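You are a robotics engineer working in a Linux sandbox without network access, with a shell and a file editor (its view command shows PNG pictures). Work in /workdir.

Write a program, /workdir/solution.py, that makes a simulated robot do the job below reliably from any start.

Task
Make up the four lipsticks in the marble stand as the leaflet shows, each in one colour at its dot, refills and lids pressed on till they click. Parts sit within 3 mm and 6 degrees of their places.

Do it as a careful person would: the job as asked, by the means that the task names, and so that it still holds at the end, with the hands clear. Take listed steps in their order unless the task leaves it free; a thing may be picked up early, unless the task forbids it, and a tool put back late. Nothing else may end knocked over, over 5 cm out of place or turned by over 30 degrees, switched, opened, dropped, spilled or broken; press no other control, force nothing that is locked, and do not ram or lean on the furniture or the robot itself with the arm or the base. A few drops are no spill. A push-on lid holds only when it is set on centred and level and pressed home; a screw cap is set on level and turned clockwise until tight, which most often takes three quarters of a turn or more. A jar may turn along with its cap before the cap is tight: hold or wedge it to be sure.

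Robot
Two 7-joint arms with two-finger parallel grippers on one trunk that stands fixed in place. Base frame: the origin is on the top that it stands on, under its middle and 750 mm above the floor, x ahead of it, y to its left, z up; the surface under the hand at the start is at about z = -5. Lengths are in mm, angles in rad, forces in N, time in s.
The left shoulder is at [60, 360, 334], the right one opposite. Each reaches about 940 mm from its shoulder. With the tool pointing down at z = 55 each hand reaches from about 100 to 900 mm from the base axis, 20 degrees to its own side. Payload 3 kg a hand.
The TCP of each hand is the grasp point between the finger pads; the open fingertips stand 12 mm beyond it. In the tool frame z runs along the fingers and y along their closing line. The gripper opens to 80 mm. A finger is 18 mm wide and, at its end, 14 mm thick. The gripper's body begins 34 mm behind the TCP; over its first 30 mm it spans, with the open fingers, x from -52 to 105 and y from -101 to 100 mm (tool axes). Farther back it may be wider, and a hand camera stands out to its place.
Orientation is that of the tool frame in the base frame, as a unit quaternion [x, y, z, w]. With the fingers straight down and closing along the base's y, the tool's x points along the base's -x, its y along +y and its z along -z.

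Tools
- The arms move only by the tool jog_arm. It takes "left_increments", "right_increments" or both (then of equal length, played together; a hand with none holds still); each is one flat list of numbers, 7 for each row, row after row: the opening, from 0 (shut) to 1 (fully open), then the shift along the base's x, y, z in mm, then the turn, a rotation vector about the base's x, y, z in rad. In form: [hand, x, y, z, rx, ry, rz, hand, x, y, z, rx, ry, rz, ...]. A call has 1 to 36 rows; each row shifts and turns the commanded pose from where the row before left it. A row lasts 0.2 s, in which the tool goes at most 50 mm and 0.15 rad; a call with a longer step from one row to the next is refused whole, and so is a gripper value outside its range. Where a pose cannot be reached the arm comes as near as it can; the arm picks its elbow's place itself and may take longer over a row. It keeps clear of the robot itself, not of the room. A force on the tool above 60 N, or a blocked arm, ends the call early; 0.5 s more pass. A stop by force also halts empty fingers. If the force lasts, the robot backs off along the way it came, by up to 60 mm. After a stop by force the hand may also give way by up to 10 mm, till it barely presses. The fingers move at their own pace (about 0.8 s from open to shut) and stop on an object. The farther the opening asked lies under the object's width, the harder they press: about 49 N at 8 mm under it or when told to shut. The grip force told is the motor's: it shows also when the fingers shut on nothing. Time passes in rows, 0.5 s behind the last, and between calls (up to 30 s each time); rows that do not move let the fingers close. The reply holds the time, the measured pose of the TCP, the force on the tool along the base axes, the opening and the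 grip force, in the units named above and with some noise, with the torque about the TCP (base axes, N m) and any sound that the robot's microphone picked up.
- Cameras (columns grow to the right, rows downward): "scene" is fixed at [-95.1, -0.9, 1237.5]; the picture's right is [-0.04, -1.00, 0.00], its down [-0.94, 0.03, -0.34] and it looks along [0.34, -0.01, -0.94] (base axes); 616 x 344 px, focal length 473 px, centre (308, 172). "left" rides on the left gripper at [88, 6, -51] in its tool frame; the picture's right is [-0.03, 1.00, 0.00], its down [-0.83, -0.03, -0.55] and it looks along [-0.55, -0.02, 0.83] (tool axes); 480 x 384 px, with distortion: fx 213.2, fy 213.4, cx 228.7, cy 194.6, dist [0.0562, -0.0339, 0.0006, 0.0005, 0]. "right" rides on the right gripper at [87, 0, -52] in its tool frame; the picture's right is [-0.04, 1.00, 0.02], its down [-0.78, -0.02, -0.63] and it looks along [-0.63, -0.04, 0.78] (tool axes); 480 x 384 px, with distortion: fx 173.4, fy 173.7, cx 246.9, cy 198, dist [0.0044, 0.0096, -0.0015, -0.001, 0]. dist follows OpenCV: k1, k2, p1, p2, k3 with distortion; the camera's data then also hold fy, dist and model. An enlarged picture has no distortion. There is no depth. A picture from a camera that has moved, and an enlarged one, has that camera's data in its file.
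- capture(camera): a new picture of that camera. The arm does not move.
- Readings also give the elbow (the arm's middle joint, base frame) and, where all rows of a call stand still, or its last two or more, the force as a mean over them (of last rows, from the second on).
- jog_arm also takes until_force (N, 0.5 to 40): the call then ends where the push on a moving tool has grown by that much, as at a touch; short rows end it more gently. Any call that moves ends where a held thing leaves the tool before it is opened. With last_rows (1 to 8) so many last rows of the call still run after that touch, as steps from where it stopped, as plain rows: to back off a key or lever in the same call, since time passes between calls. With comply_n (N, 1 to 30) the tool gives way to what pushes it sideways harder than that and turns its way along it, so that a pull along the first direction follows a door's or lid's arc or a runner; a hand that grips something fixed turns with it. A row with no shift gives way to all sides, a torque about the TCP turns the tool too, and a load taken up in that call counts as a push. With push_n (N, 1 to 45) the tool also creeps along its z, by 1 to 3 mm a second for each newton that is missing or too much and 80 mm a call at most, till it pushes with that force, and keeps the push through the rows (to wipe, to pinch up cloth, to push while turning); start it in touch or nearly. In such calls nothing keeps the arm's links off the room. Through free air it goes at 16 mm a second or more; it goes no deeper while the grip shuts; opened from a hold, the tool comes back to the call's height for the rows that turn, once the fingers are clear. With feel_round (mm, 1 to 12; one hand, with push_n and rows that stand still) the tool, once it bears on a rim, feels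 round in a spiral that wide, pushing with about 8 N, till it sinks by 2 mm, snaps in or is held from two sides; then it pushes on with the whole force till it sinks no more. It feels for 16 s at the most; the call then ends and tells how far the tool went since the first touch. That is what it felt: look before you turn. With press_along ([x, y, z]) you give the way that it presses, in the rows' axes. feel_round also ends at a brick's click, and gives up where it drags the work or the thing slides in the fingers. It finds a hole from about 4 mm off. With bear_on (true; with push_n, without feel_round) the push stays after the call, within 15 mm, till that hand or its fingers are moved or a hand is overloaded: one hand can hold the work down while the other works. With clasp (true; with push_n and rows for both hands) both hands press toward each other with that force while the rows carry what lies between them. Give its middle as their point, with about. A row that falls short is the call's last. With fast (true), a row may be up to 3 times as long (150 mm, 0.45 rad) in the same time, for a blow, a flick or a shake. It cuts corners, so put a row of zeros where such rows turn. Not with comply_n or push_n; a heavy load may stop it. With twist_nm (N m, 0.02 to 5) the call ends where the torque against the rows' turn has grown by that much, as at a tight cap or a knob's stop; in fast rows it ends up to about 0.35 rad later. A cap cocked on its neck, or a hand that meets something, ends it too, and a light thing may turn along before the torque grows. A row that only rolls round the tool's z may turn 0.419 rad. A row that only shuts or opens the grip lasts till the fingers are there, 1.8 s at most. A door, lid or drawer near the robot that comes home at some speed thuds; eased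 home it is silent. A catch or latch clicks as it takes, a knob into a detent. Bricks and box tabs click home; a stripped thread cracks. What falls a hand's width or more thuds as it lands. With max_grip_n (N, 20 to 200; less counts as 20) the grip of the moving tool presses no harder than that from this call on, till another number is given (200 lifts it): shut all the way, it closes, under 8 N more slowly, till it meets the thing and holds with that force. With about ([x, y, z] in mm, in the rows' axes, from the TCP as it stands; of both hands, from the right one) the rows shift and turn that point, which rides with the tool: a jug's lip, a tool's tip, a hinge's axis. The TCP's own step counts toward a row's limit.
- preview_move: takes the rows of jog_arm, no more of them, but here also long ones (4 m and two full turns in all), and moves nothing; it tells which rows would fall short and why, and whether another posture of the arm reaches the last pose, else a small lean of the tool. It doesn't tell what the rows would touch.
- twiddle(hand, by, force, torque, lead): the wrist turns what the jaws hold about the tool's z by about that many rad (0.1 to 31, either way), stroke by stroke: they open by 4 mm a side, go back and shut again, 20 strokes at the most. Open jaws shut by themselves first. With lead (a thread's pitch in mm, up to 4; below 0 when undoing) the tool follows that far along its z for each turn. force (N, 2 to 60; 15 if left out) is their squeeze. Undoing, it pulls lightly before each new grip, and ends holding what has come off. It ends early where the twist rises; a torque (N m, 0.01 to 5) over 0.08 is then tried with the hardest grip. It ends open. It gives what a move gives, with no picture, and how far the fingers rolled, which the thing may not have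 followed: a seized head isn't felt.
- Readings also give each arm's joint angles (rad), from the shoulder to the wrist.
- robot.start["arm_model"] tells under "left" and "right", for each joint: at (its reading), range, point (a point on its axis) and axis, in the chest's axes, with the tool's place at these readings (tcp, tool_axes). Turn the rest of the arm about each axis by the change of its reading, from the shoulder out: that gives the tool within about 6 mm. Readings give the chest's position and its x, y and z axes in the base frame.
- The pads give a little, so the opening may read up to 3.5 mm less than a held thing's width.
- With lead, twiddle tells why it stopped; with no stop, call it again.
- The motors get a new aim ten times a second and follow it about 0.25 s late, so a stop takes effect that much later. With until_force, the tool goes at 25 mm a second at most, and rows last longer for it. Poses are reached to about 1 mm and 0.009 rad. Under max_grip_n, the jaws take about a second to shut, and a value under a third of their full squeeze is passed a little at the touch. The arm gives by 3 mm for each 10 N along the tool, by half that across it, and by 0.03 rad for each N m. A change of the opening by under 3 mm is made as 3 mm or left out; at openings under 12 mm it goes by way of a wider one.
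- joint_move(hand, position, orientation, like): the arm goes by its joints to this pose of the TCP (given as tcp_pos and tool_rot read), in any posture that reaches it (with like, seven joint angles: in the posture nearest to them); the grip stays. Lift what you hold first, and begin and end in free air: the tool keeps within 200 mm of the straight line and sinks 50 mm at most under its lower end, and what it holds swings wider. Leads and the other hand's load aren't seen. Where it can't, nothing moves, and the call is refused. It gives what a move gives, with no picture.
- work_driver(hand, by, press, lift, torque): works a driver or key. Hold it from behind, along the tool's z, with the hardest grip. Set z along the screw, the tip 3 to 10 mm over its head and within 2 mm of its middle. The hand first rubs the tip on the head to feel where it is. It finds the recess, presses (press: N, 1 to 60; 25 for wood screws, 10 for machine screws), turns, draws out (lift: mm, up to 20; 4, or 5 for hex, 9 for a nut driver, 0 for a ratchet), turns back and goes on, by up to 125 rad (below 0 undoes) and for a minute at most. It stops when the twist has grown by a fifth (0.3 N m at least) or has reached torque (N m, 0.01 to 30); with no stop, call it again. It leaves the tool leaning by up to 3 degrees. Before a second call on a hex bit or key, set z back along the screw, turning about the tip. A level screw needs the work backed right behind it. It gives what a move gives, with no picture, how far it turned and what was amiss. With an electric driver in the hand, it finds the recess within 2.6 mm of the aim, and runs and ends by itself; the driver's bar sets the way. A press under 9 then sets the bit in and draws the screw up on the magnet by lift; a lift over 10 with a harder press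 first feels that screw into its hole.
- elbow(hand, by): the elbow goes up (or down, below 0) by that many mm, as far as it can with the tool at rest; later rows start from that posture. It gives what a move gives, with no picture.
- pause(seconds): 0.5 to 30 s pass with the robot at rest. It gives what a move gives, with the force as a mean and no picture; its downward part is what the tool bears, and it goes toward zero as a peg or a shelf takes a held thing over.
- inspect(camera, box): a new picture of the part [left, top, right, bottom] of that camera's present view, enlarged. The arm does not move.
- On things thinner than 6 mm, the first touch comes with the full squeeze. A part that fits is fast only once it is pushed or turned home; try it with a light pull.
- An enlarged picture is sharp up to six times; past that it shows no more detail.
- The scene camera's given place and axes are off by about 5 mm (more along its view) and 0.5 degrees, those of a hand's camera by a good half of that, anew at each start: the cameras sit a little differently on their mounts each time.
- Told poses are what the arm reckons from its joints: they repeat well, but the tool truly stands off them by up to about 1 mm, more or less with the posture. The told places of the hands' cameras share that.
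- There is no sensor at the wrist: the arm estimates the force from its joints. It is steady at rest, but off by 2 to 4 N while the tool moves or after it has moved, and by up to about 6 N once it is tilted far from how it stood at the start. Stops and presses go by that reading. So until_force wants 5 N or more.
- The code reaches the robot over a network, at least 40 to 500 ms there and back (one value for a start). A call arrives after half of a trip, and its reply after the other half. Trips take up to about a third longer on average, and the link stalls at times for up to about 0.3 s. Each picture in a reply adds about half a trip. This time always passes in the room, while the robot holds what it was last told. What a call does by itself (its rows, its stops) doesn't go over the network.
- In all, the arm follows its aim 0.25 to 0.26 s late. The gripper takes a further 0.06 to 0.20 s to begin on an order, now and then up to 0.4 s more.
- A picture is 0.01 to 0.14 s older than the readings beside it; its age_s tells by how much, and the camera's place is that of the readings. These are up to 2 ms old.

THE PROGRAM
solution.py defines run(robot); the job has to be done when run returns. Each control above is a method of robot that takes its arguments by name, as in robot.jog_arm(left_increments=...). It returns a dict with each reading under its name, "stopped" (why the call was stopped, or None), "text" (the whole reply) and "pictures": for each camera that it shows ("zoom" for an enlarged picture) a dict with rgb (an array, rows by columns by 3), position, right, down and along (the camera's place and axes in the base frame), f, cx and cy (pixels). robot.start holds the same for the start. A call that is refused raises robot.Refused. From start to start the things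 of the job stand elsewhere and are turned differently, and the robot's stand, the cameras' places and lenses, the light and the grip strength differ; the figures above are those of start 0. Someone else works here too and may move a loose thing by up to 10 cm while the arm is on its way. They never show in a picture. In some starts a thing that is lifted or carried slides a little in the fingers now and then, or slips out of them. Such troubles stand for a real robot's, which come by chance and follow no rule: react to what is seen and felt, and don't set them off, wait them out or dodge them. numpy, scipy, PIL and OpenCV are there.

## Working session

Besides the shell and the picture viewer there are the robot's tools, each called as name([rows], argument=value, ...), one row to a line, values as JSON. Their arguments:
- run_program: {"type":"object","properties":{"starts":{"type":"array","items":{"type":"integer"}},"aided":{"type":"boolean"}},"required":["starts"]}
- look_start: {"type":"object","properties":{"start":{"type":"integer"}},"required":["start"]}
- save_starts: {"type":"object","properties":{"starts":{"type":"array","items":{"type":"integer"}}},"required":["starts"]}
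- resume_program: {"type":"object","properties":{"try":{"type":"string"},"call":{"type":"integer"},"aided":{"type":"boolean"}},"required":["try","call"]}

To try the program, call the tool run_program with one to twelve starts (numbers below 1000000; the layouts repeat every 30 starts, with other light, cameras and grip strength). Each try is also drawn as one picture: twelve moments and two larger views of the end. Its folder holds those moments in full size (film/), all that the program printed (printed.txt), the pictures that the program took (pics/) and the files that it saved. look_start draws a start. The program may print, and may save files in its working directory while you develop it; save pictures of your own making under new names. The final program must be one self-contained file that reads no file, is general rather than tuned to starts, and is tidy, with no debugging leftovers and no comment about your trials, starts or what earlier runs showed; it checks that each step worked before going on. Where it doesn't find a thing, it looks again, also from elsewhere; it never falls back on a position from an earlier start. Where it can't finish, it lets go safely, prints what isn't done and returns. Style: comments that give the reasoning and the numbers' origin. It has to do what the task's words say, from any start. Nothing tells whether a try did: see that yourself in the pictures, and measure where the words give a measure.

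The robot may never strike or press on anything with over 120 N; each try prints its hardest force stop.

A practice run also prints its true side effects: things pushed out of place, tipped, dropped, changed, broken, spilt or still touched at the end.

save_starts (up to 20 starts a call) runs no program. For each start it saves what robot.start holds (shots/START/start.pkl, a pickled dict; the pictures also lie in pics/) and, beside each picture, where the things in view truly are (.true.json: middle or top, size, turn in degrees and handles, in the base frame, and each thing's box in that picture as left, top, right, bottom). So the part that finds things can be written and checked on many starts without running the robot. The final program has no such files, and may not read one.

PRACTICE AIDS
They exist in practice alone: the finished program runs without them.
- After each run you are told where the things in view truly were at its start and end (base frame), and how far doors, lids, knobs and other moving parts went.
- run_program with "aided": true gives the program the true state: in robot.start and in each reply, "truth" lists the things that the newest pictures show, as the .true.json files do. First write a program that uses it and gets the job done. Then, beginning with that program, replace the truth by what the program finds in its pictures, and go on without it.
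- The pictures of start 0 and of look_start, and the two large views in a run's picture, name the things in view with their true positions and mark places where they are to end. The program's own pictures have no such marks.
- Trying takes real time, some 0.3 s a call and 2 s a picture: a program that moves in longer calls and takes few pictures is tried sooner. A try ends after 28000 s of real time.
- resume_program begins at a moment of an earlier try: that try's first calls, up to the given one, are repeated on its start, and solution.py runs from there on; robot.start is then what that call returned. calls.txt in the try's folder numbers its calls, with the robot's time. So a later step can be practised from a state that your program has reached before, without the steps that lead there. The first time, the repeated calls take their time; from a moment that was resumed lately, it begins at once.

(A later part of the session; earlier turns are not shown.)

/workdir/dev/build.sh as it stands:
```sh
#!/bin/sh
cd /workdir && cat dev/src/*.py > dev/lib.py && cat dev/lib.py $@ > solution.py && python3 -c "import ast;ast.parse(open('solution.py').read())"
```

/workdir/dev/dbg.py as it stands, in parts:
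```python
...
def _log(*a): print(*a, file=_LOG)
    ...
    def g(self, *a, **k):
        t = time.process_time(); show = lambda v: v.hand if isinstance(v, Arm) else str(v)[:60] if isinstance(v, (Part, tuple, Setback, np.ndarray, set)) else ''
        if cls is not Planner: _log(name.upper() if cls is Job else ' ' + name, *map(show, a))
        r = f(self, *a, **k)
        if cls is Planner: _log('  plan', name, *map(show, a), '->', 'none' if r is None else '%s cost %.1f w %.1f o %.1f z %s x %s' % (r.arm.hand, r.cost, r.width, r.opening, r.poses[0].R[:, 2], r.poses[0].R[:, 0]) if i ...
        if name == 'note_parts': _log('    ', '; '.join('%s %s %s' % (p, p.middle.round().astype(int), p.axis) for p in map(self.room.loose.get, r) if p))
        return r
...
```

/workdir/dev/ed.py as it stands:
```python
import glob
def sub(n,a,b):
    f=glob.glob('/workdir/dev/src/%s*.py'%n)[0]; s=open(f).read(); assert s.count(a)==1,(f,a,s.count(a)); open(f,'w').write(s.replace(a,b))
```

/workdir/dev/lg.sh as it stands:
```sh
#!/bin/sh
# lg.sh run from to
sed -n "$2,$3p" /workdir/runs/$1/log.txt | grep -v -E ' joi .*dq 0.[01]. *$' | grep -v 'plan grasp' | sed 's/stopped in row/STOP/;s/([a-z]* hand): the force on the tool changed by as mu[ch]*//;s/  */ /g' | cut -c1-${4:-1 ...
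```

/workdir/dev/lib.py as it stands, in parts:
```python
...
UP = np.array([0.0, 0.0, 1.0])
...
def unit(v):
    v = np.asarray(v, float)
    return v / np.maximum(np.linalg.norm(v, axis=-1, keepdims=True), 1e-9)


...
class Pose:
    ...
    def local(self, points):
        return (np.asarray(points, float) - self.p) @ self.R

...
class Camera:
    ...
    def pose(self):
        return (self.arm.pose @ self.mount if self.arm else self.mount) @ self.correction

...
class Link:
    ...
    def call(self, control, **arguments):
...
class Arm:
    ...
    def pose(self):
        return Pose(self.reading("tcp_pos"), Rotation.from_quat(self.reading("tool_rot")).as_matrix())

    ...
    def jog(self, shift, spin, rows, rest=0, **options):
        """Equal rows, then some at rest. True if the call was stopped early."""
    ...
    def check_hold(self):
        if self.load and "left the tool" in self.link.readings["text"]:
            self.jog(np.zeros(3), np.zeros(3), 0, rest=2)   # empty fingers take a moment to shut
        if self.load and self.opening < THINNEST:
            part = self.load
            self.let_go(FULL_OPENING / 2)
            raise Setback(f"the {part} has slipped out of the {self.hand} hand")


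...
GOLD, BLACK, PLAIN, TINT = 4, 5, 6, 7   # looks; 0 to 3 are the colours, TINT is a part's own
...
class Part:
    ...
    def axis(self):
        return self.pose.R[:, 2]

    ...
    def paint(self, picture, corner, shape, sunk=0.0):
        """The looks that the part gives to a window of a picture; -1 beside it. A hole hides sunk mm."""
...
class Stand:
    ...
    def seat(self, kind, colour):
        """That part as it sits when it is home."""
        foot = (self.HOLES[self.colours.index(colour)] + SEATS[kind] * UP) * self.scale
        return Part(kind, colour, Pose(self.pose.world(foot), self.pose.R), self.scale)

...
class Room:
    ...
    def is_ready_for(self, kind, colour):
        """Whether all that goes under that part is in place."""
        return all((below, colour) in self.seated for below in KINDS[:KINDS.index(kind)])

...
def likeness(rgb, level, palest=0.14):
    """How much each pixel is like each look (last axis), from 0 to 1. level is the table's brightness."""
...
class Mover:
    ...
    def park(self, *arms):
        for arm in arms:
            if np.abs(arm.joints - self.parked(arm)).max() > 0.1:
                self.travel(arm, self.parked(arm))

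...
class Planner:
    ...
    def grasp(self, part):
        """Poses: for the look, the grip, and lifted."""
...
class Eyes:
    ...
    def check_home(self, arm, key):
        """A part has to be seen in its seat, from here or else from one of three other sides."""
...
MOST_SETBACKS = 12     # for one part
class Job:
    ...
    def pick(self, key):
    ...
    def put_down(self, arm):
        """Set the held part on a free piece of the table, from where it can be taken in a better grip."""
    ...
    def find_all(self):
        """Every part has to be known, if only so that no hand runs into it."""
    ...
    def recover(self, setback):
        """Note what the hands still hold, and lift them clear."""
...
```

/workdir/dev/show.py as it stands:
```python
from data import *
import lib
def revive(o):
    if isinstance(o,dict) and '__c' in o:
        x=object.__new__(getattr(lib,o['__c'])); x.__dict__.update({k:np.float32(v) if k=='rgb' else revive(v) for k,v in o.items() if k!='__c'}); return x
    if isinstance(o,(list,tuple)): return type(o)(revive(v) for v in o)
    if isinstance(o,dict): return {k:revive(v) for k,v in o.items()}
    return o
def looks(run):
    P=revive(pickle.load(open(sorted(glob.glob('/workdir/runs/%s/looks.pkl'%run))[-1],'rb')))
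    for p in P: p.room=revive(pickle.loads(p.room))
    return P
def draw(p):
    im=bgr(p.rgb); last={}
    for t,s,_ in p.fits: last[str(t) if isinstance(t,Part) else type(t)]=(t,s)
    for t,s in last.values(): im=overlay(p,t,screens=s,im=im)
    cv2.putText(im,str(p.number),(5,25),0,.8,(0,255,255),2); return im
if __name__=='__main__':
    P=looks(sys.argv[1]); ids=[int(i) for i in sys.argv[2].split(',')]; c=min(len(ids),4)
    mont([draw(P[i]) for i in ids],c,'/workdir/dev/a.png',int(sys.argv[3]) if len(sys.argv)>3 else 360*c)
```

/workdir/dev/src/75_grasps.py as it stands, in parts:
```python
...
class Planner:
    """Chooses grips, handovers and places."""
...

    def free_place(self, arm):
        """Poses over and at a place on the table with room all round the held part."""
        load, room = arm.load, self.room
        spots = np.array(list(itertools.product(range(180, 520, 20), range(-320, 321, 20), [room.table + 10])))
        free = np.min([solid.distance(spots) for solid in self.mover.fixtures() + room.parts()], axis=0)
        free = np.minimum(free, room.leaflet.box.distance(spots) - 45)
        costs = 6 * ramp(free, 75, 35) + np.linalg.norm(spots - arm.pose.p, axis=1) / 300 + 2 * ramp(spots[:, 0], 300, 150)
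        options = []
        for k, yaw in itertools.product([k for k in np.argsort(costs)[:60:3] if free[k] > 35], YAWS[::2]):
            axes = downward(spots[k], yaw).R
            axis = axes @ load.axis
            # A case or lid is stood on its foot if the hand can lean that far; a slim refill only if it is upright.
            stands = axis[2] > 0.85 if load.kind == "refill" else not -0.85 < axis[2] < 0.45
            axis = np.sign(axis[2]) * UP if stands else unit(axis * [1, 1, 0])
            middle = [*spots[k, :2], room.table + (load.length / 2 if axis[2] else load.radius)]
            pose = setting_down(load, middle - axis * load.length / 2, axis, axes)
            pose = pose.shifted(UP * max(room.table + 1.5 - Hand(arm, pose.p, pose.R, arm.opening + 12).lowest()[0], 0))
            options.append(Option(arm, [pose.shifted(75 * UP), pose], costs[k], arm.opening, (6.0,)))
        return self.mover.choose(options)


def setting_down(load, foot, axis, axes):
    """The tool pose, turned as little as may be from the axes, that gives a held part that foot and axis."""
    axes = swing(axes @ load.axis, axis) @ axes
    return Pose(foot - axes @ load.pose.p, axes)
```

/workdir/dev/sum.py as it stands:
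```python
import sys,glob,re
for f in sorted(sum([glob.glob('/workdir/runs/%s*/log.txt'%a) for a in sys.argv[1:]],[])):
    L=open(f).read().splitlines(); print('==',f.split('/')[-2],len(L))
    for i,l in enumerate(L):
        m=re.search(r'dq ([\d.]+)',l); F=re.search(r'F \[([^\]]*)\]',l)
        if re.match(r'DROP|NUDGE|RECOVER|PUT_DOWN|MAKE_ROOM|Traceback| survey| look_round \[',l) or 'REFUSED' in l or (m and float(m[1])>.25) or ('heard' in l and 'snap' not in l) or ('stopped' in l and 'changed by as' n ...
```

View /workdir/dev/a.png

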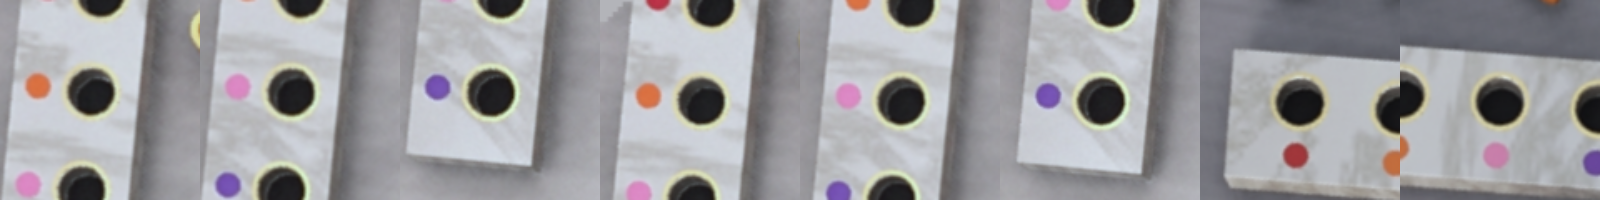

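```bash
cd /workdir/dev; python3 - <<'E'
from ed import sub
sub('60','''    """A part that has slipped straight into its seat shows little colour of its own, so its outline is tried there."""
''','''    """A part that has slipped straight into its seat shows little colour of its own, so its outline is tried there.

    Not so a case's: from above, the gold ring of an empty hole would pass for it.
    """
''')
sub('60','for key in keys if room.is_ready_for(*key)}','for key in keys if key[0] != "case" and room.is_ready_for(*key)}')
sub('90','''        self.planner.spurned.pop()
        self.room.seated.add(part.key)
        self.eyes.check_home(arm, part.key)
''','''        self.planner.spurned.pop()
        self.note_seated(part.key)
        self.eyes.check_home(arm, part.key)

    def note_seated(self, key):
        self.room.loose.pop(key, None)
        self.room.seated.add(key)
        self.link.clicked = False
''')
sub('90','''            self.setbacks[key] = MOST_SETBACKS

''','''            self.setbacks[key] = MOST_SETBACKS
        # A part that slipped over its seat may have clicked in as it landed. Lifting it would lift its case.
        for key, part in list(self.room.loose.items()):
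            if self.link.clicked and np.linalg.norm(part.middle - self.room.stand.seat(*key).middle) < 5:
                self.note_seated(key)

''')
E
cat drops.py; ./lg.sh 039_start19 80 103 170 | grep -v -E 'plan view|^ *$|note_parts'
```

```text
# ---- test harness: lets parts fall on purpose (never part of the final program)
_R = np.random.default_rng(); _D = [0]
def _drop(arm, p):
    other = _J['job'].mover.partner(arm)
    if arm.load and not other.load and _D[0] < 7 and _R.random() < p:
        _D[0] += 1; _log('DROP', arm.load, arm.pose.p); o = arm.opening
        arm.set_opening(o + 14); arm.link.call('pause', seconds=1.0)
        if arm.pose.p[2] < 150: arm.line(arm.pose.shifted(25 * UP))
        arm.set_opening(0); arm.set_opening(0)
        t = arm.link.call('capture', camera='scene').get('truth', []) + arm.link.call('capture', camera=arm.hand).get('truth', [])
        _log('DROPPED', sorted({(x['name'][9:], tuple(x['centre']), x['tilt']) for x in t if x['name'][9:] == arm.load.kind}))
        arm.check_hold()
_tp = Arm.take_posture
def _tp2(self, j):
    _tp(self, j); r = _J['job'].room
    if self.load: _drop(self, 0.2 if min(b.distance(self.pose.p * [1, 1, 0]) for b in r.blocks()) < 40 else 0.02)
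Arm.take_posture = _tp2
_pk = Job.pick
def _pk2(self, key):
    _pk(self, key)
    for a in self.arms: _drop(a, 0.25 if key[0] == 'refill' else 0.06)
Job.pick = _pk2
PICK ('case', 2)
 #60 101s jog r [ 400. -324. 619.8] F [ 1.2 1.3 -0.1] o 36.0 
 look_closely right ('case', 2)
 fit pic17 Rack sup 0.62 d [-0.6 0.2 0. ] rot [ 0. 0. -0.]
 pink case [407 164 8] [0. 0. 1.]
 fit pic17 pink case sup 0.95 d [ 0. 0. -0.] rot [ 0.1 -0. 0. ]
 #67 115s jog r [407.3 164. 65. ] F [-1. 0.6 -0.5] o 36.0 
 #68 118s jog r [408.2 164. 23. ] F [ 0.7 1.7 -0.6] o 36.0 
 #69 119s jog r [408.1 163.9 22.8] F [1. 1.3 0.4] o 0.0 
 #70 120s jog r [408.1 163.8 22.7] F [0.9 1.3 0.5] o 0.0 
 #71 121s jog r [408.1 163.8 22.7] F [0.9 1.4 0.6] o 36.0 
 #72 123s jog r [407.5 163.9 82.1] F [ 0. 1.4 -2.8] o 36.0 
RECOVER the right hand did not get hold of the pink case
 #73 124s jog r [407.6 163.3 109.6] F [ 0.7 1.5 -2.2] o 36.0 
```

```bash
cd /workdir/dev; ./lg.sh 039_start19 103 126 170 | grep -v -E 'plan view|^ *$|note_parts'
```

```text
PICK ('case', 2)
 look_closely right ('case', 2)
 fit pic18 Rack sup 0.97 d [-2.2 0.7 0. ] rot [0. 0. 0.]
 pink case [387 213 8] [0. 0. 1.]
 fit pic18 pink case sup 0.96 d [-0.3 0.1 -0. ] rot [0.1 0.2 0. ]
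 look_closely right ('case', 2)
 pink case [387 213 8] [0. 0. 1.]
 fit pic19 pink case sup 0.96 d [-0.1 0.1 -0. ] rot [0. 0.1 0. ]
 #78 133s jog r [387.3 213.2 64.9] F [-0.3 0.8 -1.6] o 36.0 
 #79 136s jog r [387.2 213.7 22.9] F [-1.2 1.3 -0.1] o 36.0 
 #80 137s jog r [387.2 213.7 22.8] F [-1.1 1.3 -0.2] o 21.1 
 #81 138s jog r [387.2 213.7 22.8] F [-1.2 1.3 -0.1] o 21.1 
 #82 140s jog r [386.8 213. 42.4] F [-2. 2.3 -2.1] o 21.1 
 #83 141s jog r [387.4 212.9 97.3] F [ 0.2 1.7 -2.8] o 21.1 
```

```bash
cd /workdir/dev; cat > upturn.py <<'E'

# ---- test harness: puts parts on other faces first (never part of the final program)
_work = Job.work
def _w2(self):
    G = globals(); cw, sg, lw = G['crosswise_grips'], G['standing_grips'], G['lengthwise_grips']
    G['crosswise_grips'] = lambda part, leans: [g for g in cw(part, np.radians([60, -60])) if g.pose.R[:, 2] @ part.axis > 0.855]
    G['standing_grips'] = lambda part, leans: sg(part, np.radians([65, -65]))
    G['lengthwise_grips'] = lambda part, leans: []
    self.find_all()
    def move(key):
        if key not in self.room.loose or not self.planner.grasp(self.room.loose[key]): return False
        try:
            self.pick(key); self.put_down(next(a for a in self.arms if a.load)); return True
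        except Setback as e: self.recover(e); return False
    n = 0
    for c in range(4):
        if n < 2 and abs(self.room.loose['lid', c].axis[2]) < .3: n += move(('lid', c))
    n = 0
    for c in (3, 2, 1, 0):
        if n < 3 and move(('case', c)):
            n += 1
            if n < 3: move(('case', c))
    G['crosswise_grips'], G['standing_grips'], G['lengthwise_grips'] = cw, sg, lw
    self.mover.park(*self.arms)
    _log('DROPPED', sorted((x['name'][9:], tuple(x['centre']), x['tilt']) for x in self.link.call('capture', camera='scene')['truth'] if x['name'][9:] in ('lid', 'case')))
    self.room.loose.clear(); self.stale = True
    _work(self)
Job.work = _w2
E
./build.sh dev/dbg.py dev/upturn.py
```

```text
(no output)
```

run_program(starts=[0,3,12,16], aided=true)

```text
start 0: the program ran to its end; ended at 834 s after 456 calls; force stops 0; side effects: none; picture: runs/041_start0/film.png
truly, at the start (base frame, mm): lipstick stand middle [320.0, -38.0, 6.0], turned -69.0 degrees; lipstick case middle [354.0, 224.0, 12.0], turned -46.0 degrees; lipstick case middle [416.0, 150.0, 12.0], turned 28.0 degrees; lipstick case middle [310.0, 134.0, 12.0], turned 16.0 degrees; lipstick case middle [352.0, -266.0, 12.0], turned 116.0 degrees; lipstick refill middle [423.0, -17.0, 28.0], turned -28.0 degrees; lipstick lid middle [496.0, 242.0, 6.0], turned 39.0 degrees; lipstick refill middle [471.0, -130.0, 3.0], turned -4.0 degrees; lipstick lid middle [428.0, -193.0, 6.0], turned -85.0 degrees; lipstick refill middle [423.0, 207.0, 3.0], turned 86.0 degrees; lipstick lid middle [247.0, -169.0, 6.0], turned 52.0 degrees; lipstick refill middle [423.0, 31.0, 28.0], turned -125.0 degrees; lipstick lid middle [286.0, -307.0, 6.0], turned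 98.0 degrees; leaflet middle [620.0, -41.0, 119.0], turned -90.0 degrees; refill rack middle [423.0, 7.0, 5.0], turned -90.0 degrees
truly, at the end (base frame, mm): lipstick stand middle [320.0, -37.0, 6.0], turned -70.0 degrees; lipstick case middle [302.0, 32.0, 20.0], turned 44.0 degrees; lipstick case middle [319.0, -13.0, 20.0], turned 1.0 degrees; lipstick case middle [336.0, -57.0, 20.0], turned -44.0 degrees; lipstick case middle [352.0, -101.0, 20.0], turned 178.0 degrees; lipstick refill middle [302.0, 32.0, 48.0], turned -163.0 degrees; lipstick lid middle [302.0, 32.0, 59.0], turned 150.0 degrees; lipstick refill middle [319.0, -13.0, 48.0], turned 110.0 degrees; lipstick lid middle [319.0, -13.0, 59.0], turned 150.0 degrees; lipstick refill middle [336.0, -57.0, 48.0], turned -125.0 degrees; lipstick lid middle [336.0, -57.0, 59.0], turned 165.0 degrees; lipstick refill middle [352.0, -101.0, 48.0], turned -20.0 degrees; lipstick lid middle [352.0, -101.0, 59.0], turned -164.0 degrees
Setback: the pink refill is not where it was.
All four lipsticks are made up.

start 3: the program ran to its end; ended at 840 s after 534 calls; force stops 0; side effects: none; picture: runs/041_start3/film.png
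truly, at the start (base frame, mm): lipstick stand middle [332.0, 85.0, 10.0], turned -92.0 degrees; lipstick case middle [314.0, 282.0, 16.0], turned -3.0 degrees; lipstick case middle [264.0, 101.0, 16.0], turned 110.0 degrees; lipstick case middle [161.0, -33.0, 16.0], turned 106.0 degrees; lipstick case middle [421.0, -73.0, 16.0], turned -6.0 degrees; lipstick refill middle [430.0, 155.0, 7.0], turned 108.0 degrees; lipstick lid middle [380.0, -226.0, 10.0], turned 15.0 degrees; lipstick refill middle [448.0, 16.0, 7.0], turned 17.0 degrees; lipstick lid middle [248.0, 423.0, 10.0], turned 25.0 degrees; lipstick refill middle [407.0, 277.0, 7.0], turned -83.0 degrees; lipstick lid middle [383.0, 343.0, 10.0], turned -145.0 degrees; lipstick refill middle [478.0, 140.0, 31.0], turned -174.0 degrees; lipstick lid middle [366.0, -59.0, 10.0], turned -73.0 degrees; leaflet middle [612.0, 115.0, 127.0], turned -83.0 degrees; refill rack middle [475.0, 162.0, 8.0], turned -83.0 degrees
truly, at the end (base frame, mm): lipstick stand middle [336.0, 84.0, 10.0], turned -91.0 degrees; lipstick case middle [345.0, 153.0, 23.0], turned 27.0 degrees; lipstick case middle [344.0, 108.0, 23.0], turned 50.0 degrees; lipstick case middle [343.0, 61.0, 23.0], turned 136.0 degrees; lipstick case middle [342.0, 15.0, 23.0], turned 175.0 degrees; lipstick refill middle [345.0, 153.0, 52.0], turned 122.0 degrees; lipstick lid middle [345.0, 153.0, 62.0], turned 90.0 degrees; lipstick refill middle [344.0, 108.0, 52.0], turned -122.0 degrees; lipstick lid middle [344.0, 108.0, 62.0], turned 177.0 degrees; lipstick refill middle [343.0, 61.0, 52.0], turned 152.0 degrees; lipstick lid middle [343.0, 61.0, 62.0], turned 163.0 degrees; lipstick refill middle [342.0, 15.0, 52.0], turned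 -129.0 degrees; lipstick lid middle [342.0, 15.0, 62.0], turned 120.0 degrees
All four lipsticks are made up.

start 12: the program ran to its end; ended at 1062 s after 662 calls; force stops 0; side effects: none; picture: runs/041_start12/film.png
truly, at the start (base frame, mm): lipstick stand middle [326.0, -101.0, 5.0], turned -106.0 degrees; lipstick case middle [457.0, 106.0, 11.0], turned 137.0 degrees; lipstick case middle [373.0, 40.0, 11.0], turned 148.0 degrees; lipstick case middle [429.0, 44.0, 11.0], turned -26.0 degrees; lipstick case middle [471.0, 183.0, 11.0], turned 45.0 degrees; lipstick refill middle [419.0, -25.0, 2.0], turned -108.0 degrees; lipstick lid middle [482.0, -376.0, 5.0], turned 162.0 degrees; lipstick refill middle [414.0, -134.0, 2.0], turned 100.0 degrees; lipstick lid middle [404.0, -204.0, 5.0], turned -93.0 degrees; lipstick refill middle [479.0, 41.0, 2.0], turned 155.0 degrees; lipstick lid middle [103.0, -146.0, 5.0], turned 32.0 degrees; lipstick refill middle [447.0, -117.0, 2.0], turned -97.0 degrees; lipstick lid middle [283.0, -258.0, 5.0], turned -98.0 degrees; leaflet middle [626.0, -95.0, 136.0], turned -93.0 degrees; refill rack middle [480.0, -86.0, 3.0], turned -93.0 degrees
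truly, at the end (base frame, mm): lipstick stand middle [324.0, -101.0, 5.0], turned -106.0 degrees; lipstick case middle [351.0, -34.0, 19.0], turned -71.0 degrees; lipstick case middle [339.0, -79.0, 19.0], turned -175.0 degrees; lipstick case middle [312.0, -172.0, 19.0], turned 164.0 degrees; lipstick lid middle [351.0, -34.0, 59.0], turned 128.0 degrees; lipstick lid middle [339.0, -79.0, 59.0], turned -154.0 degrees; lipstick refill middle [325.0, -126.0, 48.0], turned -88.0 degrees; lipstick lid middle [325.0, -126.0, 59.0], turned 109.0 degrees; lipstick refill middle [312.0, -172.0, 48.0], turned -74.0 degrees; lipstick lid middle [312.0, -172.0, 59.0], turned 156.0 degrees
Setback: the orange case is hard to make out from this side.
Setback: the left arm was held up on its way.
Setback: the pink refill has slipped out of the left hand.
Setback: the pink refill has slipped out of the left hand.
All four lipsticks are made up.

start 16: the program ran to its end; ended at 808 s after 485 calls; force stops 0; side effects: none; picture: runs/041_start16/film.png
truly, at the start (base frame, mm): lipstick stand middle [361.0, 59.0, 4.0], turned -90.0 degrees; lipstick case middle [187.0, 124.0, 10.0], turned -56.0 degrees; lipstick case middle [471.0, 401.0, 10.0], turned -26.0 degrees; lipstick case middle [280.0, 27.0, 10.0], turned -170.0 degrees; lipstick case middle [285.0, 130.0, 10.0], turned -35.0 degrees; lipstick refill middle [487.0, 90.0, 26.0], turned -173.0 degrees; lipstick lid middle [296.0, -161.0, 4.0], turned 54.0 degrees; lipstick refill middle [445.0, -68.0, 1.0], turned 176.0 degrees; lipstick lid middle [342.0, 334.0, 4.0], turned -63.0 degrees; lipstick refill middle [421.0, 114.0, 1.0], turned 23.0 degrees; lipstick lid middle [257.0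, -87.0, 4.0], turned -97.0 degrees; lipstick refill middle [484.0, 41.0, 26.0], turned 38.0 degrees; lipstick lid middle [132.0, -53.0, 4.0], turned -48.0 degrees; leaflet middle [618.0, 18.0, 122.0], turned -96.0 degrees; refill rack middle [486.0, 65.0, 2.0], turned -94.0 degrees
truly, at the end (base frame, mm): lipstick stand middle [364.0, 63.0, 4.0], turned -90.0 degrees; lipstick case middle [372.0, 137.0, 18.0], turned 125.0 degrees; lipstick case middle [372.0, 88.0, 18.0], turned -9.0 degrees; lipstick case middle [372.0, 38.0, 18.0], turned 5.0 degrees; lipstick case middle [372.0, -11.0, 18.0], turned -96.0 degrees; lipstick refill middle [372.0, 137.0, 48.0], turned -158.0 degrees; lipstick lid middle [372.0, 137.0, 59.0], turned 45.0 degrees; lipstick refill middle [372.0, 88.0, 48.0], turned 91.0 degrees; lipstick lid middle [372.0, 88.0, 59.0], turned 120.0 degrees; lipstick refill middle [372.0, 38.0, 48.0], turned 155.0 degrees; lipstick lid middle [372.0, 38.0, 59.0], turned 150.0 degrees; lipstick refill middle [372.0, -11.0, 48.0], turned 68.0 degrees; lipstick lid middle [372.0, -11.0, 59.0], turned 180.0 degrees
All four lipsticks are made up.
```

```bash
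cd /workdir/dev; python3 sum.py 041 | cut -c1-330
```

```text
== 041_start0 763
27    #31 53s joi r [312.2 -29.6 133. ] F [0.2 0.8 0. ] o 80.0  dq 0.90 
48 DROPPED [('case', (310.0, 134.0, 12.0), 0), ('case', (352.0, -266.0, 12.0), 0), ('case', (354.0, 224.0, 12.0), 0), ('case', (416.0, 150.0, 12.0), 0), ('lid', (247.0, -169.0, 6.0), 90), ('lid
49  survey
247 PUT_DOWN right
293    #199 367s joi r [318.8 -13.6 141.8] F [ 1.  -0.5 -0.7] o 15.4  dq 0.28 
302    #205 377s jog r [318.8 -12.   55. ] F [0.1 0.1 0.5] o 15.4  stopped in row 5 (right hand): it sank and bears again, or is held fro heard: snap
326  look_round [422.5 206.2   3.4]
334 RECOVER the pink refill is not where it was
359    #234 REFUSED joint_move was refused: it found no way there; nothing moved
== 041_start12 1020
32    #35 53s joi r [317.2 -97.   99.2] F [1.1 0.3 1.8] o 0.0  dq 0.26 
49 DROPPED [('case', (373.0, 40.0, 11.0), 0), ('case', (429.0, 44.0, 11.0), 0), ('case', (457.0, 106.0, 11.0), 0), ('case', (471.0, 183.0, 11.0), 0), ('lid', (103.0, -146.0, 5.0), 90), ('lid', 
50  survey
342    #217 367s joi r [337.9 -80.1 118.9] F [ 0.2 -0.1  0.2] o 16.0  dq 0.28 
350 RECOVER the orange case is hard to make out from this side
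352    #220 370s joi r [338.1 -80.1 118.4] F [ 1.1 -1.2 -0.1] o 16.0  dq 0.56 
395 PUT_DOWN right
481 PUT_DOWN left
483    #301 500s joi l [422.6  65.6  82.8] F [-0.2  0.5 -0.5] o 37.2  dq 0.19 stopped (left hand): the held thing left the tool; the commanded pose 
485 RECOVER the left arm was held up on its way
489 PUT_DOWN left
493 RECOVER the pink refill has slipped out of the left hand
495  survey
534    #342 559s joi l [432.2  50.6 133.9] F [ 1.   1.6 -2.3] o 0.0  dq 0.89 stopped (left hand): the held thing left the tool; the commanded pose  heard: thud
537 RECOVER the pink refill has slipped out of the left hand
538  survey
561 PUT_DOWN right
786 PUT_DOWN left
882    #558 REFUSED joint_move was refused: it found no way there; nothing moved
886    #562 REFUSED joint_move was refused: it found no way there; nothing moved
== 041_start16 727
15    #25 33s joi l [359.7  68.4 124.2] F [ 0.4  0.5 -0.1] o 79.9  dq 0.27 
48 DROPPED [('case', (187.0, 124.0, 10.0), 0), ('case', (280.0, 27.0, 10.0), 0), ('case', (285.0, 130.0, 10.0), 0), ('case', (471.0, 401.0, 10.0), 0), ('lid', (132.0, -53.0, 4.0), 90), ('lid', 
49  survey
574    #369 REFUSED joint_move was refused: it found no way there; nothing moved
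578    #373 REFUSED joint_move was refused: it found no way there; nothing moved
582    #377 REFUSED joint_move was refused: it found no way there; nothing moved
656 PUT_DOWN left
== 041_start3 813
57 DROPPED [('case', (161.0, -33.0, 16.0), 0), ('case', (264.0, 101.0, 16.0), 0), ('case', (314.0, 282.0, 16.0), 0), ('case', (421.0, -73.0, 16.0), 0), ('lid', (248.0, 423.0, 10.0), 90), ('lid'
58  survey
739 PUT_DOWN left
```

```bash
cd /workdir/dev; ./lg.sh 041_start0 319 335 200 | grep -v -E 'plan view|^ *$|note_parts'; ./lg.sh 041_start12 343 358 200;  ./lg.sh 041_start12 472 494 150| grep -v -E 'plan view|^ *$|note_parts'; ./lg.sh 041_start12 522 537 150| grep -v -E 'plan view|^ *$|note_parts'
```

```text
 look_closely left ('refill', 2)
 fit pic50 pink refill sup 0.00 d [0. 0. 0.] rot [0. 0. 0.]
 look_round [422.5 206.2 3.4]
 red lid [495 243 6] [-0.8 -0.6 0. ]; pink refill [339 253 3] [ 0.4 -0.9 0. ]
RECOVER the pink refill is not where it was
 see_seat right
 fit pic51 orange refill sup 0.89 d [ 0. -0.4 -0.1] rot [-0. 0.1 -0. ]
 fit pic51 Stand sup 0.72 d [ 0. -0. 0.] rot [-0. 0. 0.]
 fit pic51 orange case sup 0.24 d [-1.2 0.8 0. ] rot [0. 0. 0.]
 check_home right ('case', 1)
 fit pic52 Stand sup 0.81 d [ 0. -0.1 0. ] rot [-0. 0. -0.]
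 fit pic52 orange case sup 0.51 d [-0. -0.1 -0.5] rot [ 0. -0. 0.]
RECOVER the orange case is hard to make out from this side
INSERT right
 #220 370s joi r [338.1 -80.1 118.4] F [ 1.1 -1.2 -0.1] o 16.0 dq 0.56 
 see_seat right
 fit pic53 orange refill sup 0.92 d [0. 0.1 0. ] rot [-0. -0. -0.]
 fit pic53 Stand sup 0.81 d [-0.2 -0.3 -0. ] rot [-0. -0. 0.]
 fit pic53 orange case sup 0.73 d [ 0. -0.5 0. ] rot [0. 0. 0.]
 #222 371s jog r [338.1 -80.6 79.3] F [-0.2 0.7 0.3] o 16.0 
 #223 373s jog r [337.8 -81. 72.3] F [-0.7 1.3 1.5] o 16.0 
 #295 490s jog l [475.2 42.8 49.4] F [ 1.4 1.2 -1. ] o 69.2 
 #296 493s jog l [475.6 42.6 6.6] F [ 0.4 0.8 -0.2] o 69.2 
 #297 495s jog l [475.7 42.7 6.7] F [ 0.4 0.8 -0.1] o 54.0 
 #298 496s jog l [475.7 42.7 6.7] F [0.2 0.8 0. ] o 54.0 
 #299 497s jog l [475.7 42.6 26.9] F [-1. -0.2 -1.9] o 54.0 
 #300 499s jog l [475. 43.1 82.2] F [ 0.8 -0.1 -1.6] o 54.0 
HAND_OVER left
 plan handover left -> none 0.1s
PUT_DOWN left
 plan free_place left -> left cost 0.4 w 54.0 o 66.0 z [-0. 0. -1.] x [-1. -0. 0.] 0.0s
 #301 500s joi l [422.6 65.6 82.8] F [-0.2 0.5 -0.5] o 37.2 dq 0.19 stopped (left hand): the held thing left the tool; the commanded pose 
 #302 502s jog l [422.4 65.8 82.6] F [-0.3 0.7 -0.9] o 8.4 
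RECOVER the left arm was held up on its way
 #303 503s jog l [422.8 65.8 113.9] F [ 0.5 -0.2 -0.8] o 0.0 
HAND_OVER left
 plan handover left -> none 0.1s
PUT_DOWN left
 plan free_place left -> left cost 0.4 w 0.0 o 12.0 z [-0. 0. -1.] x [-1. -0. 0.] 0.0s
 #305 505s jog l [395.5 80.4 82.6] F [ 0.9 0.8 -0.4] o 39.9 
RECOVER the pink refill has slipped out of the left hand
 #306 506s jog l [395.6 80.7 113.9] F [ 0.7 1.5 -1.1] o 39.9 
 fit pic73 pink refill sup 0.92 d [-0.4 -0.4 0.2] rot [-0. 0.2 0.1]
 #332 543s jog l [481. 108.4 164.8] F [ 3.8 4.5 -3.7] o 31.2 
 #333 546s jog l [462.9 74.9 146.1] F [ 3.1 4.8 -3.2] o 31.2 
 #334 547s jog l [463.2 75.1 146.3] F [ 3.1 4.9 -3.4] o 16.0 
 #335 548s jog l [463.2 75.1 146.3] F [ 3.2 4.9 -3.4] o 16.0 
 #336 549s jog r [448.8 49.1 138.1] F [0.1 0.4 1.7] o 25.8 
 #337 551s jog r [440.5 34.1 174.4] F [0.9 1. 1.1] o 25.8 
INSERT left
 #342 559s joi l [432.2 50.6 133.9] F [ 1. 1.6 -2.3] o 0.0 dq 0.89 stopped (left hand): the held thing left the tool; the commanded pose heard: thud
 #343 560s jog l [433. 52.9 133.8] F [ 2.1 2.7 -2.1] o 0.0 
 #344 562s jog l [433. 52.9 133.7] F [ 2.1 2.7 -2.1] o 39.9 
RECOVER the pink refill has slipped out of the left hand
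```

```bash
cd /workdir/dev; python3 - <<'E'
from ed import sub
sub('30','''            self.jog(np.zeros(3), np.zeros(3), 0, rest=2)   # empty fingers take a moment to shut
''','''            self.jog(np.zeros(3), np.zeros(3), 0, rest=8)   # in a gentle grip, empty fingers take over a second to shut
''')
s=open('upturn.py').read()
s=s.replace("np.radians([60, -60])) if g.pose.R[:, 2] @ part.axis > 0.855]","np.radians([36, -36, 42, -42])) if g.pose.R[:, 2] @ part.axis > 0.57 and part.pose.local(g.pose.p)[2] < 10 and g.squeeze == 200]")
s=s.replace("np.radians([65, -65])","np.radians([54, -54, 48, -48])")
s=s.replace("    self.find_all()\n","""    self.find_all()
    fp = Planner.free_place; Planner.free_place = _fp
""").replace("    self.mover.park(*self.arms)\n","    Planner.free_place = fp\n    self.mover.park(*self.arms)\n")
import re,textwrap
src=open('src/75_grasps.py').read(); f=textwrap.dedent(src[src.index('    def free_place'):src.index('def setting_down')]).replace('def free_place','def _fp')
f=f.replace('axis = np.sign(axis[2]) * UP if stands else unit(axis * [1, 1, 0])','axis = -UP if axis[2] < 0 else unit(axis * [1, 1, 0])')
open('upturn.py','w').write(s+f)
E
./build.sh dev/dbg.py dev/upturn.py
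```

```text
(no output)
```

run_program(starts=[0,3,16], aided=true)

```text
start 0: the program ran to its end; ended at 1021 s after 553 calls; force stops 0; side effects: none; picture: runs/042_start0/film.png
truly, at the start (base frame, mm): lipstick stand middle [320.0, -38.0, 6.0], turned -69.0 degrees; lipstick case middle [354.0, 224.0, 12.0], turned -46.0 degrees; lipstick case middle [416.0, 150.0, 12.0], turned 28.0 degrees; lipstick case middle [310.0, 134.0, 12.0], turned 16.0 degrees; lipstick case middle [352.0, -266.0, 12.0], turned 116.0 degrees; lipstick refill middle [423.0, -17.0, 28.0], turned -28.0 degrees; lipstick lid middle [496.0, 242.0, 6.0], turned 39.0 degrees; lipstick refill middle [471.0, -130.0, 3.0], turned -4.0 degrees; lipstick lid middle [428.0, -193.0, 6.0], turned -85.0 degrees; lipstick refill middle [423.0, 207.0, 3.0], turned 86.0 degrees; lipstick lid middle [247.0, -169.0, 6.0], turned 52.0 degrees; lipstick refill middle [423.0, 31.0, 28.0], turned -125.0 degrees; lipstick lid middle [286.0, -307.0, 6.0], turned 98.0 degrees; leaflet middle [620.0, -41.0, 119.0], turned -90.0 degrees; refill rack middle [423.0, 7.0, 5.0], turned -90.0 degrees
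truly, at the end (base frame, mm): lipstick stand middle [320.0, -38.0, 6.0], turned -69.0 degrees; lipstick case middle [303.0, 31.0, 20.0], turned -91.0 degrees; lipstick case middle [319.0, -13.0, 20.0], turned -101.0 degrees; lipstick case middle [335.0, -57.0, 20.0], turned -84.0 degrees; lipstick case middle [352.0, -102.0, 20.0], turned -83.0 degrees; lipstick refill middle [303.0, 31.0, 48.0], turned 168.0 degrees; lipstick lid middle [303.0, 31.0, 59.0], turned 0.0 degrees; lipstick refill middle [319.0, -13.0, 48.0], turned -108.0 degrees; lipstick lid middle [319.0, -13.0, 59.0], turned 150.0 degrees; lipstick refill middle [335.0, -57.0, 48.0], turned -166.0 degrees; lipstick lid middle [335.0, -57.0, 59.0], turned 165.0 degrees; lipstick refill middle [352.0, -102.0, 48.0], turned -50.0 degrees; lipstick lid middle [352.0, -102.0, 59.0], turned -30.0 degrees
All four lipsticks are made up.

start 3: the program ran to its end; ended at 1208 s after 737 calls; force stops 0; side effects: none; picture: runs/042_start3/film.png
truly, at the start (base frame, mm): lipstick stand middle [332.0, 85.0, 10.0], turned -92.0 degrees; lipstick case middle [314.0, 282.0, 16.0], turned -3.0 degrees; lipstick case middle [264.0, 101.0, 16.0], turned 110.0 degrees; lipstick case middle [161.0, -33.0, 16.0], turned 106.0 degrees; lipstick case middle [421.0, -73.0, 16.0], turned -6.0 degrees; lipstick refill middle [430.0, 155.0, 7.0], turned 108.0 degrees; lipstick lid middle [380.0, -226.0, 10.0], turned 15.0 degrees; lipstick refill middle [448.0, 16.0, 7.0], turned 17.0 degrees; lipstick lid middle [248.0, 423.0, 10.0], turned 25.0 degrees; lipstick refill middle [407.0, 277.0, 7.0], turned -83.0 degrees; lipstick lid middle [383.0, 343.0, 10.0], turned -145.0 degrees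; lipstick refill middle [478.0, 140.0, 31.0], turned -174.0 degrees; lipstick lid middle [366.0, -59.0, 10.0], turned -73.0 degrees; leaflet middle [612.0, 115.0, 127.0], turned -83.0 degrees; refill rack middle [475.0, 162.0, 8.0], turned -83.0 degrees
truly, at the end (base frame, mm): lipstick stand middle [334.0, 86.0, 10.0], turned -92.0 degrees; lipstick case middle [344.0, 155.0, 23.0], turned 43.0 degrees; lipstick case middle [343.0, 108.0, 23.0], turned 171.0 degrees; lipstick case middle [341.0, 62.0, 23.0], turned 62.0 degrees; lipstick case middle [339.0, 16.0, 23.0], turned -25.0 degrees; lipstick refill middle [344.0, 155.0, 52.0], turned 121.0 degrees; lipstick lid middle [344.0, 155.0, 62.0], turned 78.0 degrees; lipstick refill middle [343.0, 108.0, 52.0], turned -120.0 degrees; lipstick lid middle [343.0, 108.0, 62.0], turned 153.0 degrees; lipstick refill middle [341.0, 62.0, 52.0], turned 173.0 degrees; lipstick lid middle [341.0, 62.0, 62.0], turned 66.0 degrees; lipstick refill middle [339.0, 16.0, 52.0], turned -129.0 degrees; lipstick lid middle [339.0, 16.0, 62.0], turned 120.0 degrees
Setback: the red lid has slipped out of the left hand.
Setback: the pink case is not where it was.
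All four lipsticks are made up.

start 16: the program ran to its end; ended at 1034 s after 585 calls; force stops 0; side effects: none; picture: runs/042_start16/film.png
truly, at the start (base frame, mm): lipstick stand middle [361.0, 59.0, 4.0], turned -90.0 degrees; lipstick case middle [187.0, 124.0, 10.0], turned -56.0 degrees; lipstick case middle [471.0, 401.0, 10.0], turned -26.0 degrees; lipstick case middle [280.0, 27.0, 10.0], turned -170.0 degrees; lipstick case middle [285.0, 130.0, 10.0], turned -35.0 degrees; lipstick refill middle [487.0, 90.0, 26.0], turned -173.0 degrees; lipstick lid middle [296.0, -161.0, 4.0], turned 54.0 degrees; lipstick refill middle [445.0, -68.0, 1.0], turned 176.0 degrees; lipstick lid middle [342.0, 334.0, 4.0], turned -63.0 degrees; lipstick refill middle [421.0, 114.0, 1.0], turned 23.0 degrees; lipstick lid middle [257.0, -87.0, 4.0], turned -97.0 degrees; lipstick refill middle [484.0, 41.0, 26.0], turned 38.0 degrees; lipstick lid middle [132.0, -53.0, 4.0], turned -48.0 degrees; leaflet middle [618.0, 18.0, 122.0], turned -96.0 degrees; refill rack middle [486.0, 65.0, 2.0], turned -94.0 degrees
truly, at the end (base frame, mm): lipstick stand middle [365.0, 64.0, 4.0], turned -90.0 degrees; lipstick case middle [373.0, 138.0, 18.0], turned -66.0 degrees; lipstick case middle [373.0, 89.0, 18.0], turned -40.0 degrees; lipstick case middle [373.0, 39.0, 18.0], turned -23.0 degrees; lipstick case middle [372.0, -9.0, 18.0], turned 43.0 degrees; lipstick refill middle [373.0, 138.0, 48.0], turned -158.0 degrees; lipstick lid middle [373.0, 138.0, 59.0], turned 46.0 degrees; lipstick refill middle [373.0, 89.0, 48.0], turned 75.0 degrees; lipstick lid middle [373.0, 89.0, 59.0], turned 0.0 degrees; lipstick refill middle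 [373.0, 39.0, 48.0], turned 135.0 degrees; lipstick lid middle [373.0, 39.0, 59.0], turned -35.0 degrees; lipstick refill middle [372.0, -9.0, 48.0], turned 67.0 degrees; lipstick lid middle [372.0, -9.0, 59.0], turned 162.0 degrees
Setback: the orange case is not where it was.
Setback: the pink case is not where it was.
Setback: the orange refill has shifted in the left hand.
All four lipsticks are made up.
```

```bash
cd /workdir/dev; python3 sum.py 042 | cut -c1-340 | grep -v REFUSED; for s in 3 16; do grep -n -B9 "not where it was" ../runs/042_start$s/log.txt | grep -v -E '  #|plan view|note_parts' | cut -c1-220; done
```

```text
== 042_start0 881
57 PUT_DOWN left
88 PUT_DOWN left
116 PUT_DOWN right
145 PUT_DOWN left
169 PUT_DOWN left
177 DROPPED [('case', (318.0, 150.0, 6.0), 90), ('case', (353.0, -267.0, 6.0), 90), ('case', (354.0, 224.0, 12.0), 0), ('case', (448.0, 347.0, 6.0), 90), ('lid', (247.0, -169.0, 6.0), 90), ('lid
178  survey
421 PUT_DOWN right
== 042_start16 962
15    #25 32s joi l [359.8  67.8 123.7] F [ 1.  -0.5 -0.3] o 79.9  dq 0.27 
61 PUT_DOWN left
92 PUT_DOWN right
120 PUT_DOWN left
146 PUT_DOWN right
167  look_round [471.5 400.6  10. ]
172 RECOVER the orange case is not where it was
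193 PUT_DOWN right
202 DROPPED []
203  survey
220  look_round [298.1 241.2  10. ]
225 RECOVER the pink case is not where it was
402 RECOVER the orange refill has shifted in the left hand
719 PUT_DOWN left
== 042_start3 1117
67 PUT_DOWN left
70    #61 97s joi l [ 364.6 -237.1  143.1] F [-1.6 -1.6  0.8] o 0.0  dq 0.00 stopped (left hand): the held thing left the tool; the commanded pose  heard: thud
73 RECOVER the red lid has slipped out of the left hand
97 PUT_DOWN left
126 PUT_DOWN right
145  look_round [160.1 -33.7  15.8]
150 RECOVER the pink case is not where it was
171 PUT_DOWN right
207 PUT_DOWN right
215 DROPPED [('case', (161.0, -33.0, 16.0), 0), ('case', (311.0, -135.0, 10.0), 90), ('case', (314.0, 282.0, 16.0), 0), ('case', (472.0, -224.0, 10.0), 90), ('lid', (248.0, 423.0, 10.0), 90), ('
216  survey
300  survey
1043 PUT_DOWN left
142- look_closely left ('case', 2)
144-     red case [162 -32  16] [0. 0. 1.]
145- look_round [160.1 -33.7  15.8]
149-     pink case [162 -31  16] [0. 0. 1.]
150:RECOVER the pink case is not where it was
163- look_closely left ('case', 1)
165-     
166-  fit pic23 orange case sup 0.34 d [-0.5  3.6  0. ] rot [-0.  0.  0.]
167- look_round [471.5 400.6  10. ]
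171-     orange lid [339 320  16] [ 0.  0. -1.]; pink case [296 238  10] [0. 0. 1.]; orange case [470 398  10] [0. 0. 1.]
172:RECOVER the orange case is not where it was
--
216- look_closely right ('case', 2)
218-     
219-  fit pic38 pink case sup 0.00 d [0. 0. 0.] rot [0. 0. 0.]
220- look_round [298.1 241.2  10. ]
224-     orange lid [341 320  16] [ 0.  0. -1.]; red case [239 154  10] [0. 0. 1.]; pink case [243 189  10] [0. 0. 1.]; pink refill [421 114   1] [-0.9 -0.4  0. ]; purple case [403 260  10] [0. 0. 1.]
225:RECOVER the pink case is not where it was
```

```bash
cd /workdir/dev; for s in 0 3 16; do echo == $s; awk '/DROPPED/{f=1} f' ../runs/042_start$s/log.txt | grep -m1 -A2 survey | tail -1 | tr ';' '\n' | grep -v refill | tr '\n' ';' | sed 's/  */ /g'; echo; done; ./lg.sh 042_start16 385 404 150 | grep -v -E 'plan view|^ *$|note_parts' | tail -8; python3 show.py 042_start3 $(sed -n 130,145p ../runs/042_start3/log.txt >/dev/null; python3 - <<'E'
from show import *
P=looks('042_start3'); print(','.join(str(p.number) for p in P[17:40] if p.cam=='left' and np.linalg.norm(p.pose.p[:2]-[160,-33])<130 and p.pose.p[2]<220))
E
) 1000
```

```text
== 0
 purple lid [ 451 -301 6] [-0.9 -0.5 0. ]; orange lid [ 427 -193 6] [-0.1 1. 0. ]; pink lid [ 246 -170 6] [-0.6 -0.8 0. ]; orange case [448 348 6] [0.7 0.7 0. ]; purple case [ 353 -268 6] [ 1. -0.2 0. ]; red lid [504 282 18] [ 0. 0. -1.]; pink case [318 150 6] [ 0.9 -0.4 0. ]; red case [355 225 12] [0. 0. 1.];
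== 3
 pink lid [ 364 -187 10] [0.8 0.6 0. ]; orange lid [249 423 10] [0.9 0.4 0. ]; purple lid [365 -59 10] [ 0.3 -1. 0. ]; red lid [ 352 -232 10] [ 0.6 -0.8 0. ]; purple case [ 471 -226 10] [ 0.9 -0.4 0. ]; orange case [ 310 -135 10] [ 1. -0.2 0. ]; red case [315 283 16] [0. 0. 1.];
== 16
 purple lid [131 -54 4] [ 0.7 -0.7 0. ]; red lid [ 295 -162 4] [0.6 0.8 0. ]; orange lid [340 320 16] [ 0. 0. -1.]; pink lid [ 378 -200 16] [ 0. 0. -1.]; orange case [471 401 10] [0. 0. 1.]; purple case [402 261 10] [0. 0. 1.]; pink case [298 241 10] [0. 0. 1.]; red case [239 154 10] [0. 0. 1.];
 fit pic57 orange refill sup 0.07 d [-2.4 0.3 1. ] rot [ 0. -1.5 0. ]
 fit pic57 orange refill sup 0.05 d [-0.4 0. 1.9] rot [ 0. 4.3 -0. ]
 fit pic57 orange refill sup 0.15 d [-2. 0.3 1.4] rot [ -0. -11.1 -0. ]
 fit pic57 orange refill sup 0.02 d [ 0.4 -0.1 -0.4] rot [ 0. 1.4 -0. ]
 fit pic57 orange refill sup 0.92 d [-6.3 0.3 2.6] rot [-0.1 13. -0.1]
RECOVER the orange refill has shifted in the left hand
HAND_OVER left
 plan handover left -> ok 1.0s
```

View /workdir/dev/a.png

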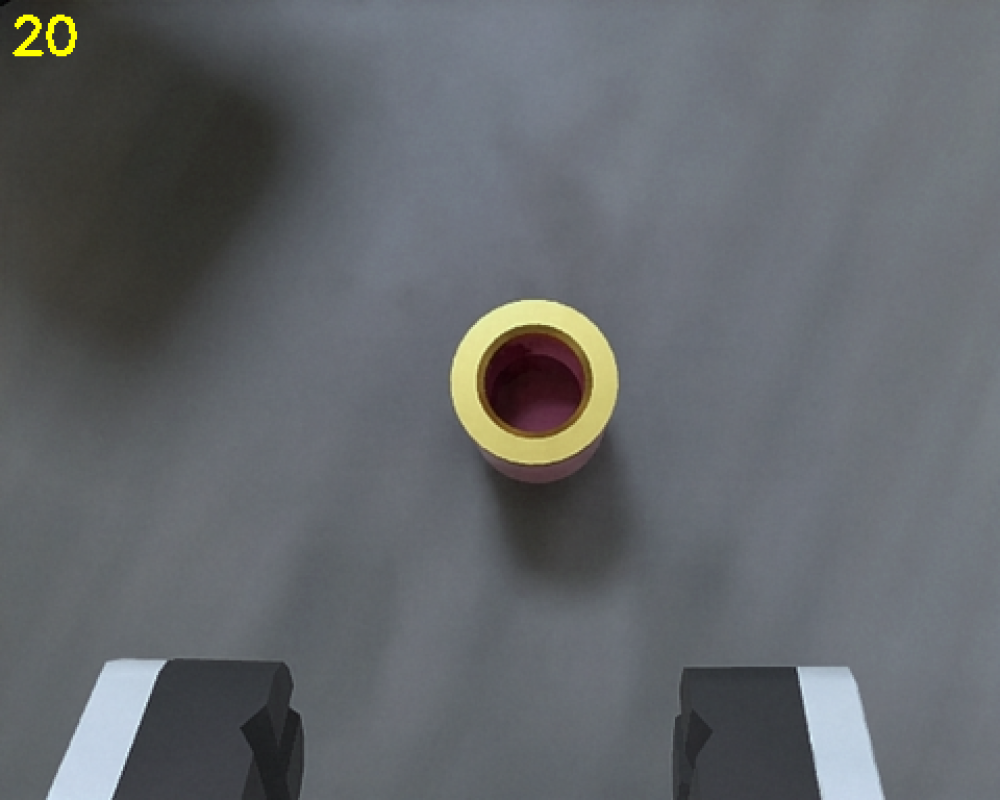

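```bash
cd /workdir/dev; cat > u6.py <<'E'
from show import *
def shares(part,picture,screens):
    mask=cv2.erode(np.uint8(part.paint(picture,(0,0),picture.rgb.shape[:2])==TINT),np.ones((5,5)))>0
    like=likeness(picture.rgb[mask],picture.level)[:,:4].sum(axis=0); return like/mask.sum()
def one(run):
    out=[]
    for p in looks(run):
        if len(p.fits)>1 and isinstance(p.fits[0][0],Part) and any(isinstance(t,Stand) for t,_,_ in p.fits):
            t,s,_=p.fits[0]; sh=shares(t,p,s); out.append((round(sh[t.colour]/sh.sum(),2),round(sh[t.colour],2),str(t),run,p.number))
    return out
if __name__=='__main__':
    from multiprocessing import Pool
    runs=[os.path.basename(os.path.dirname(f)) for r in ('023','028','035','038','041') for f in glob.glob('/workdir/runs/%s_*/looks.pkl'%r)]
    with Pool(2) as p: R=sum(p.map(one,runs),[])
    print(len(runs),len(R)); [print(*r) for r in sorted(R)[:8]]; print(); [print(*r) for r in sorted(R,key=lambda r:r[1])[:4]]
E
python3 u6.py
```

```text
30 360
0.26 0.26 pink refill 041_start3 56
0.53 0.53 pink refill 041_start12 87
0.66 0.65 pink case 041_start3 41
0.76 0.76 red refill 038_start58 52
0.78 0.62 orange lid 038_start44 94
0.78 0.77 orange lid 023_start10 70
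0.78 0.77 red case 041_start3 37
0.81 0.81 orange lid 038_start44 95

0.85 0.26 red refill 028_start15 40
0.26 0.26 pink refill 041_start3 56
0.53 0.53 pink refill 041_start12 87
0.78 0.62 orange lid 038_start44 94
```

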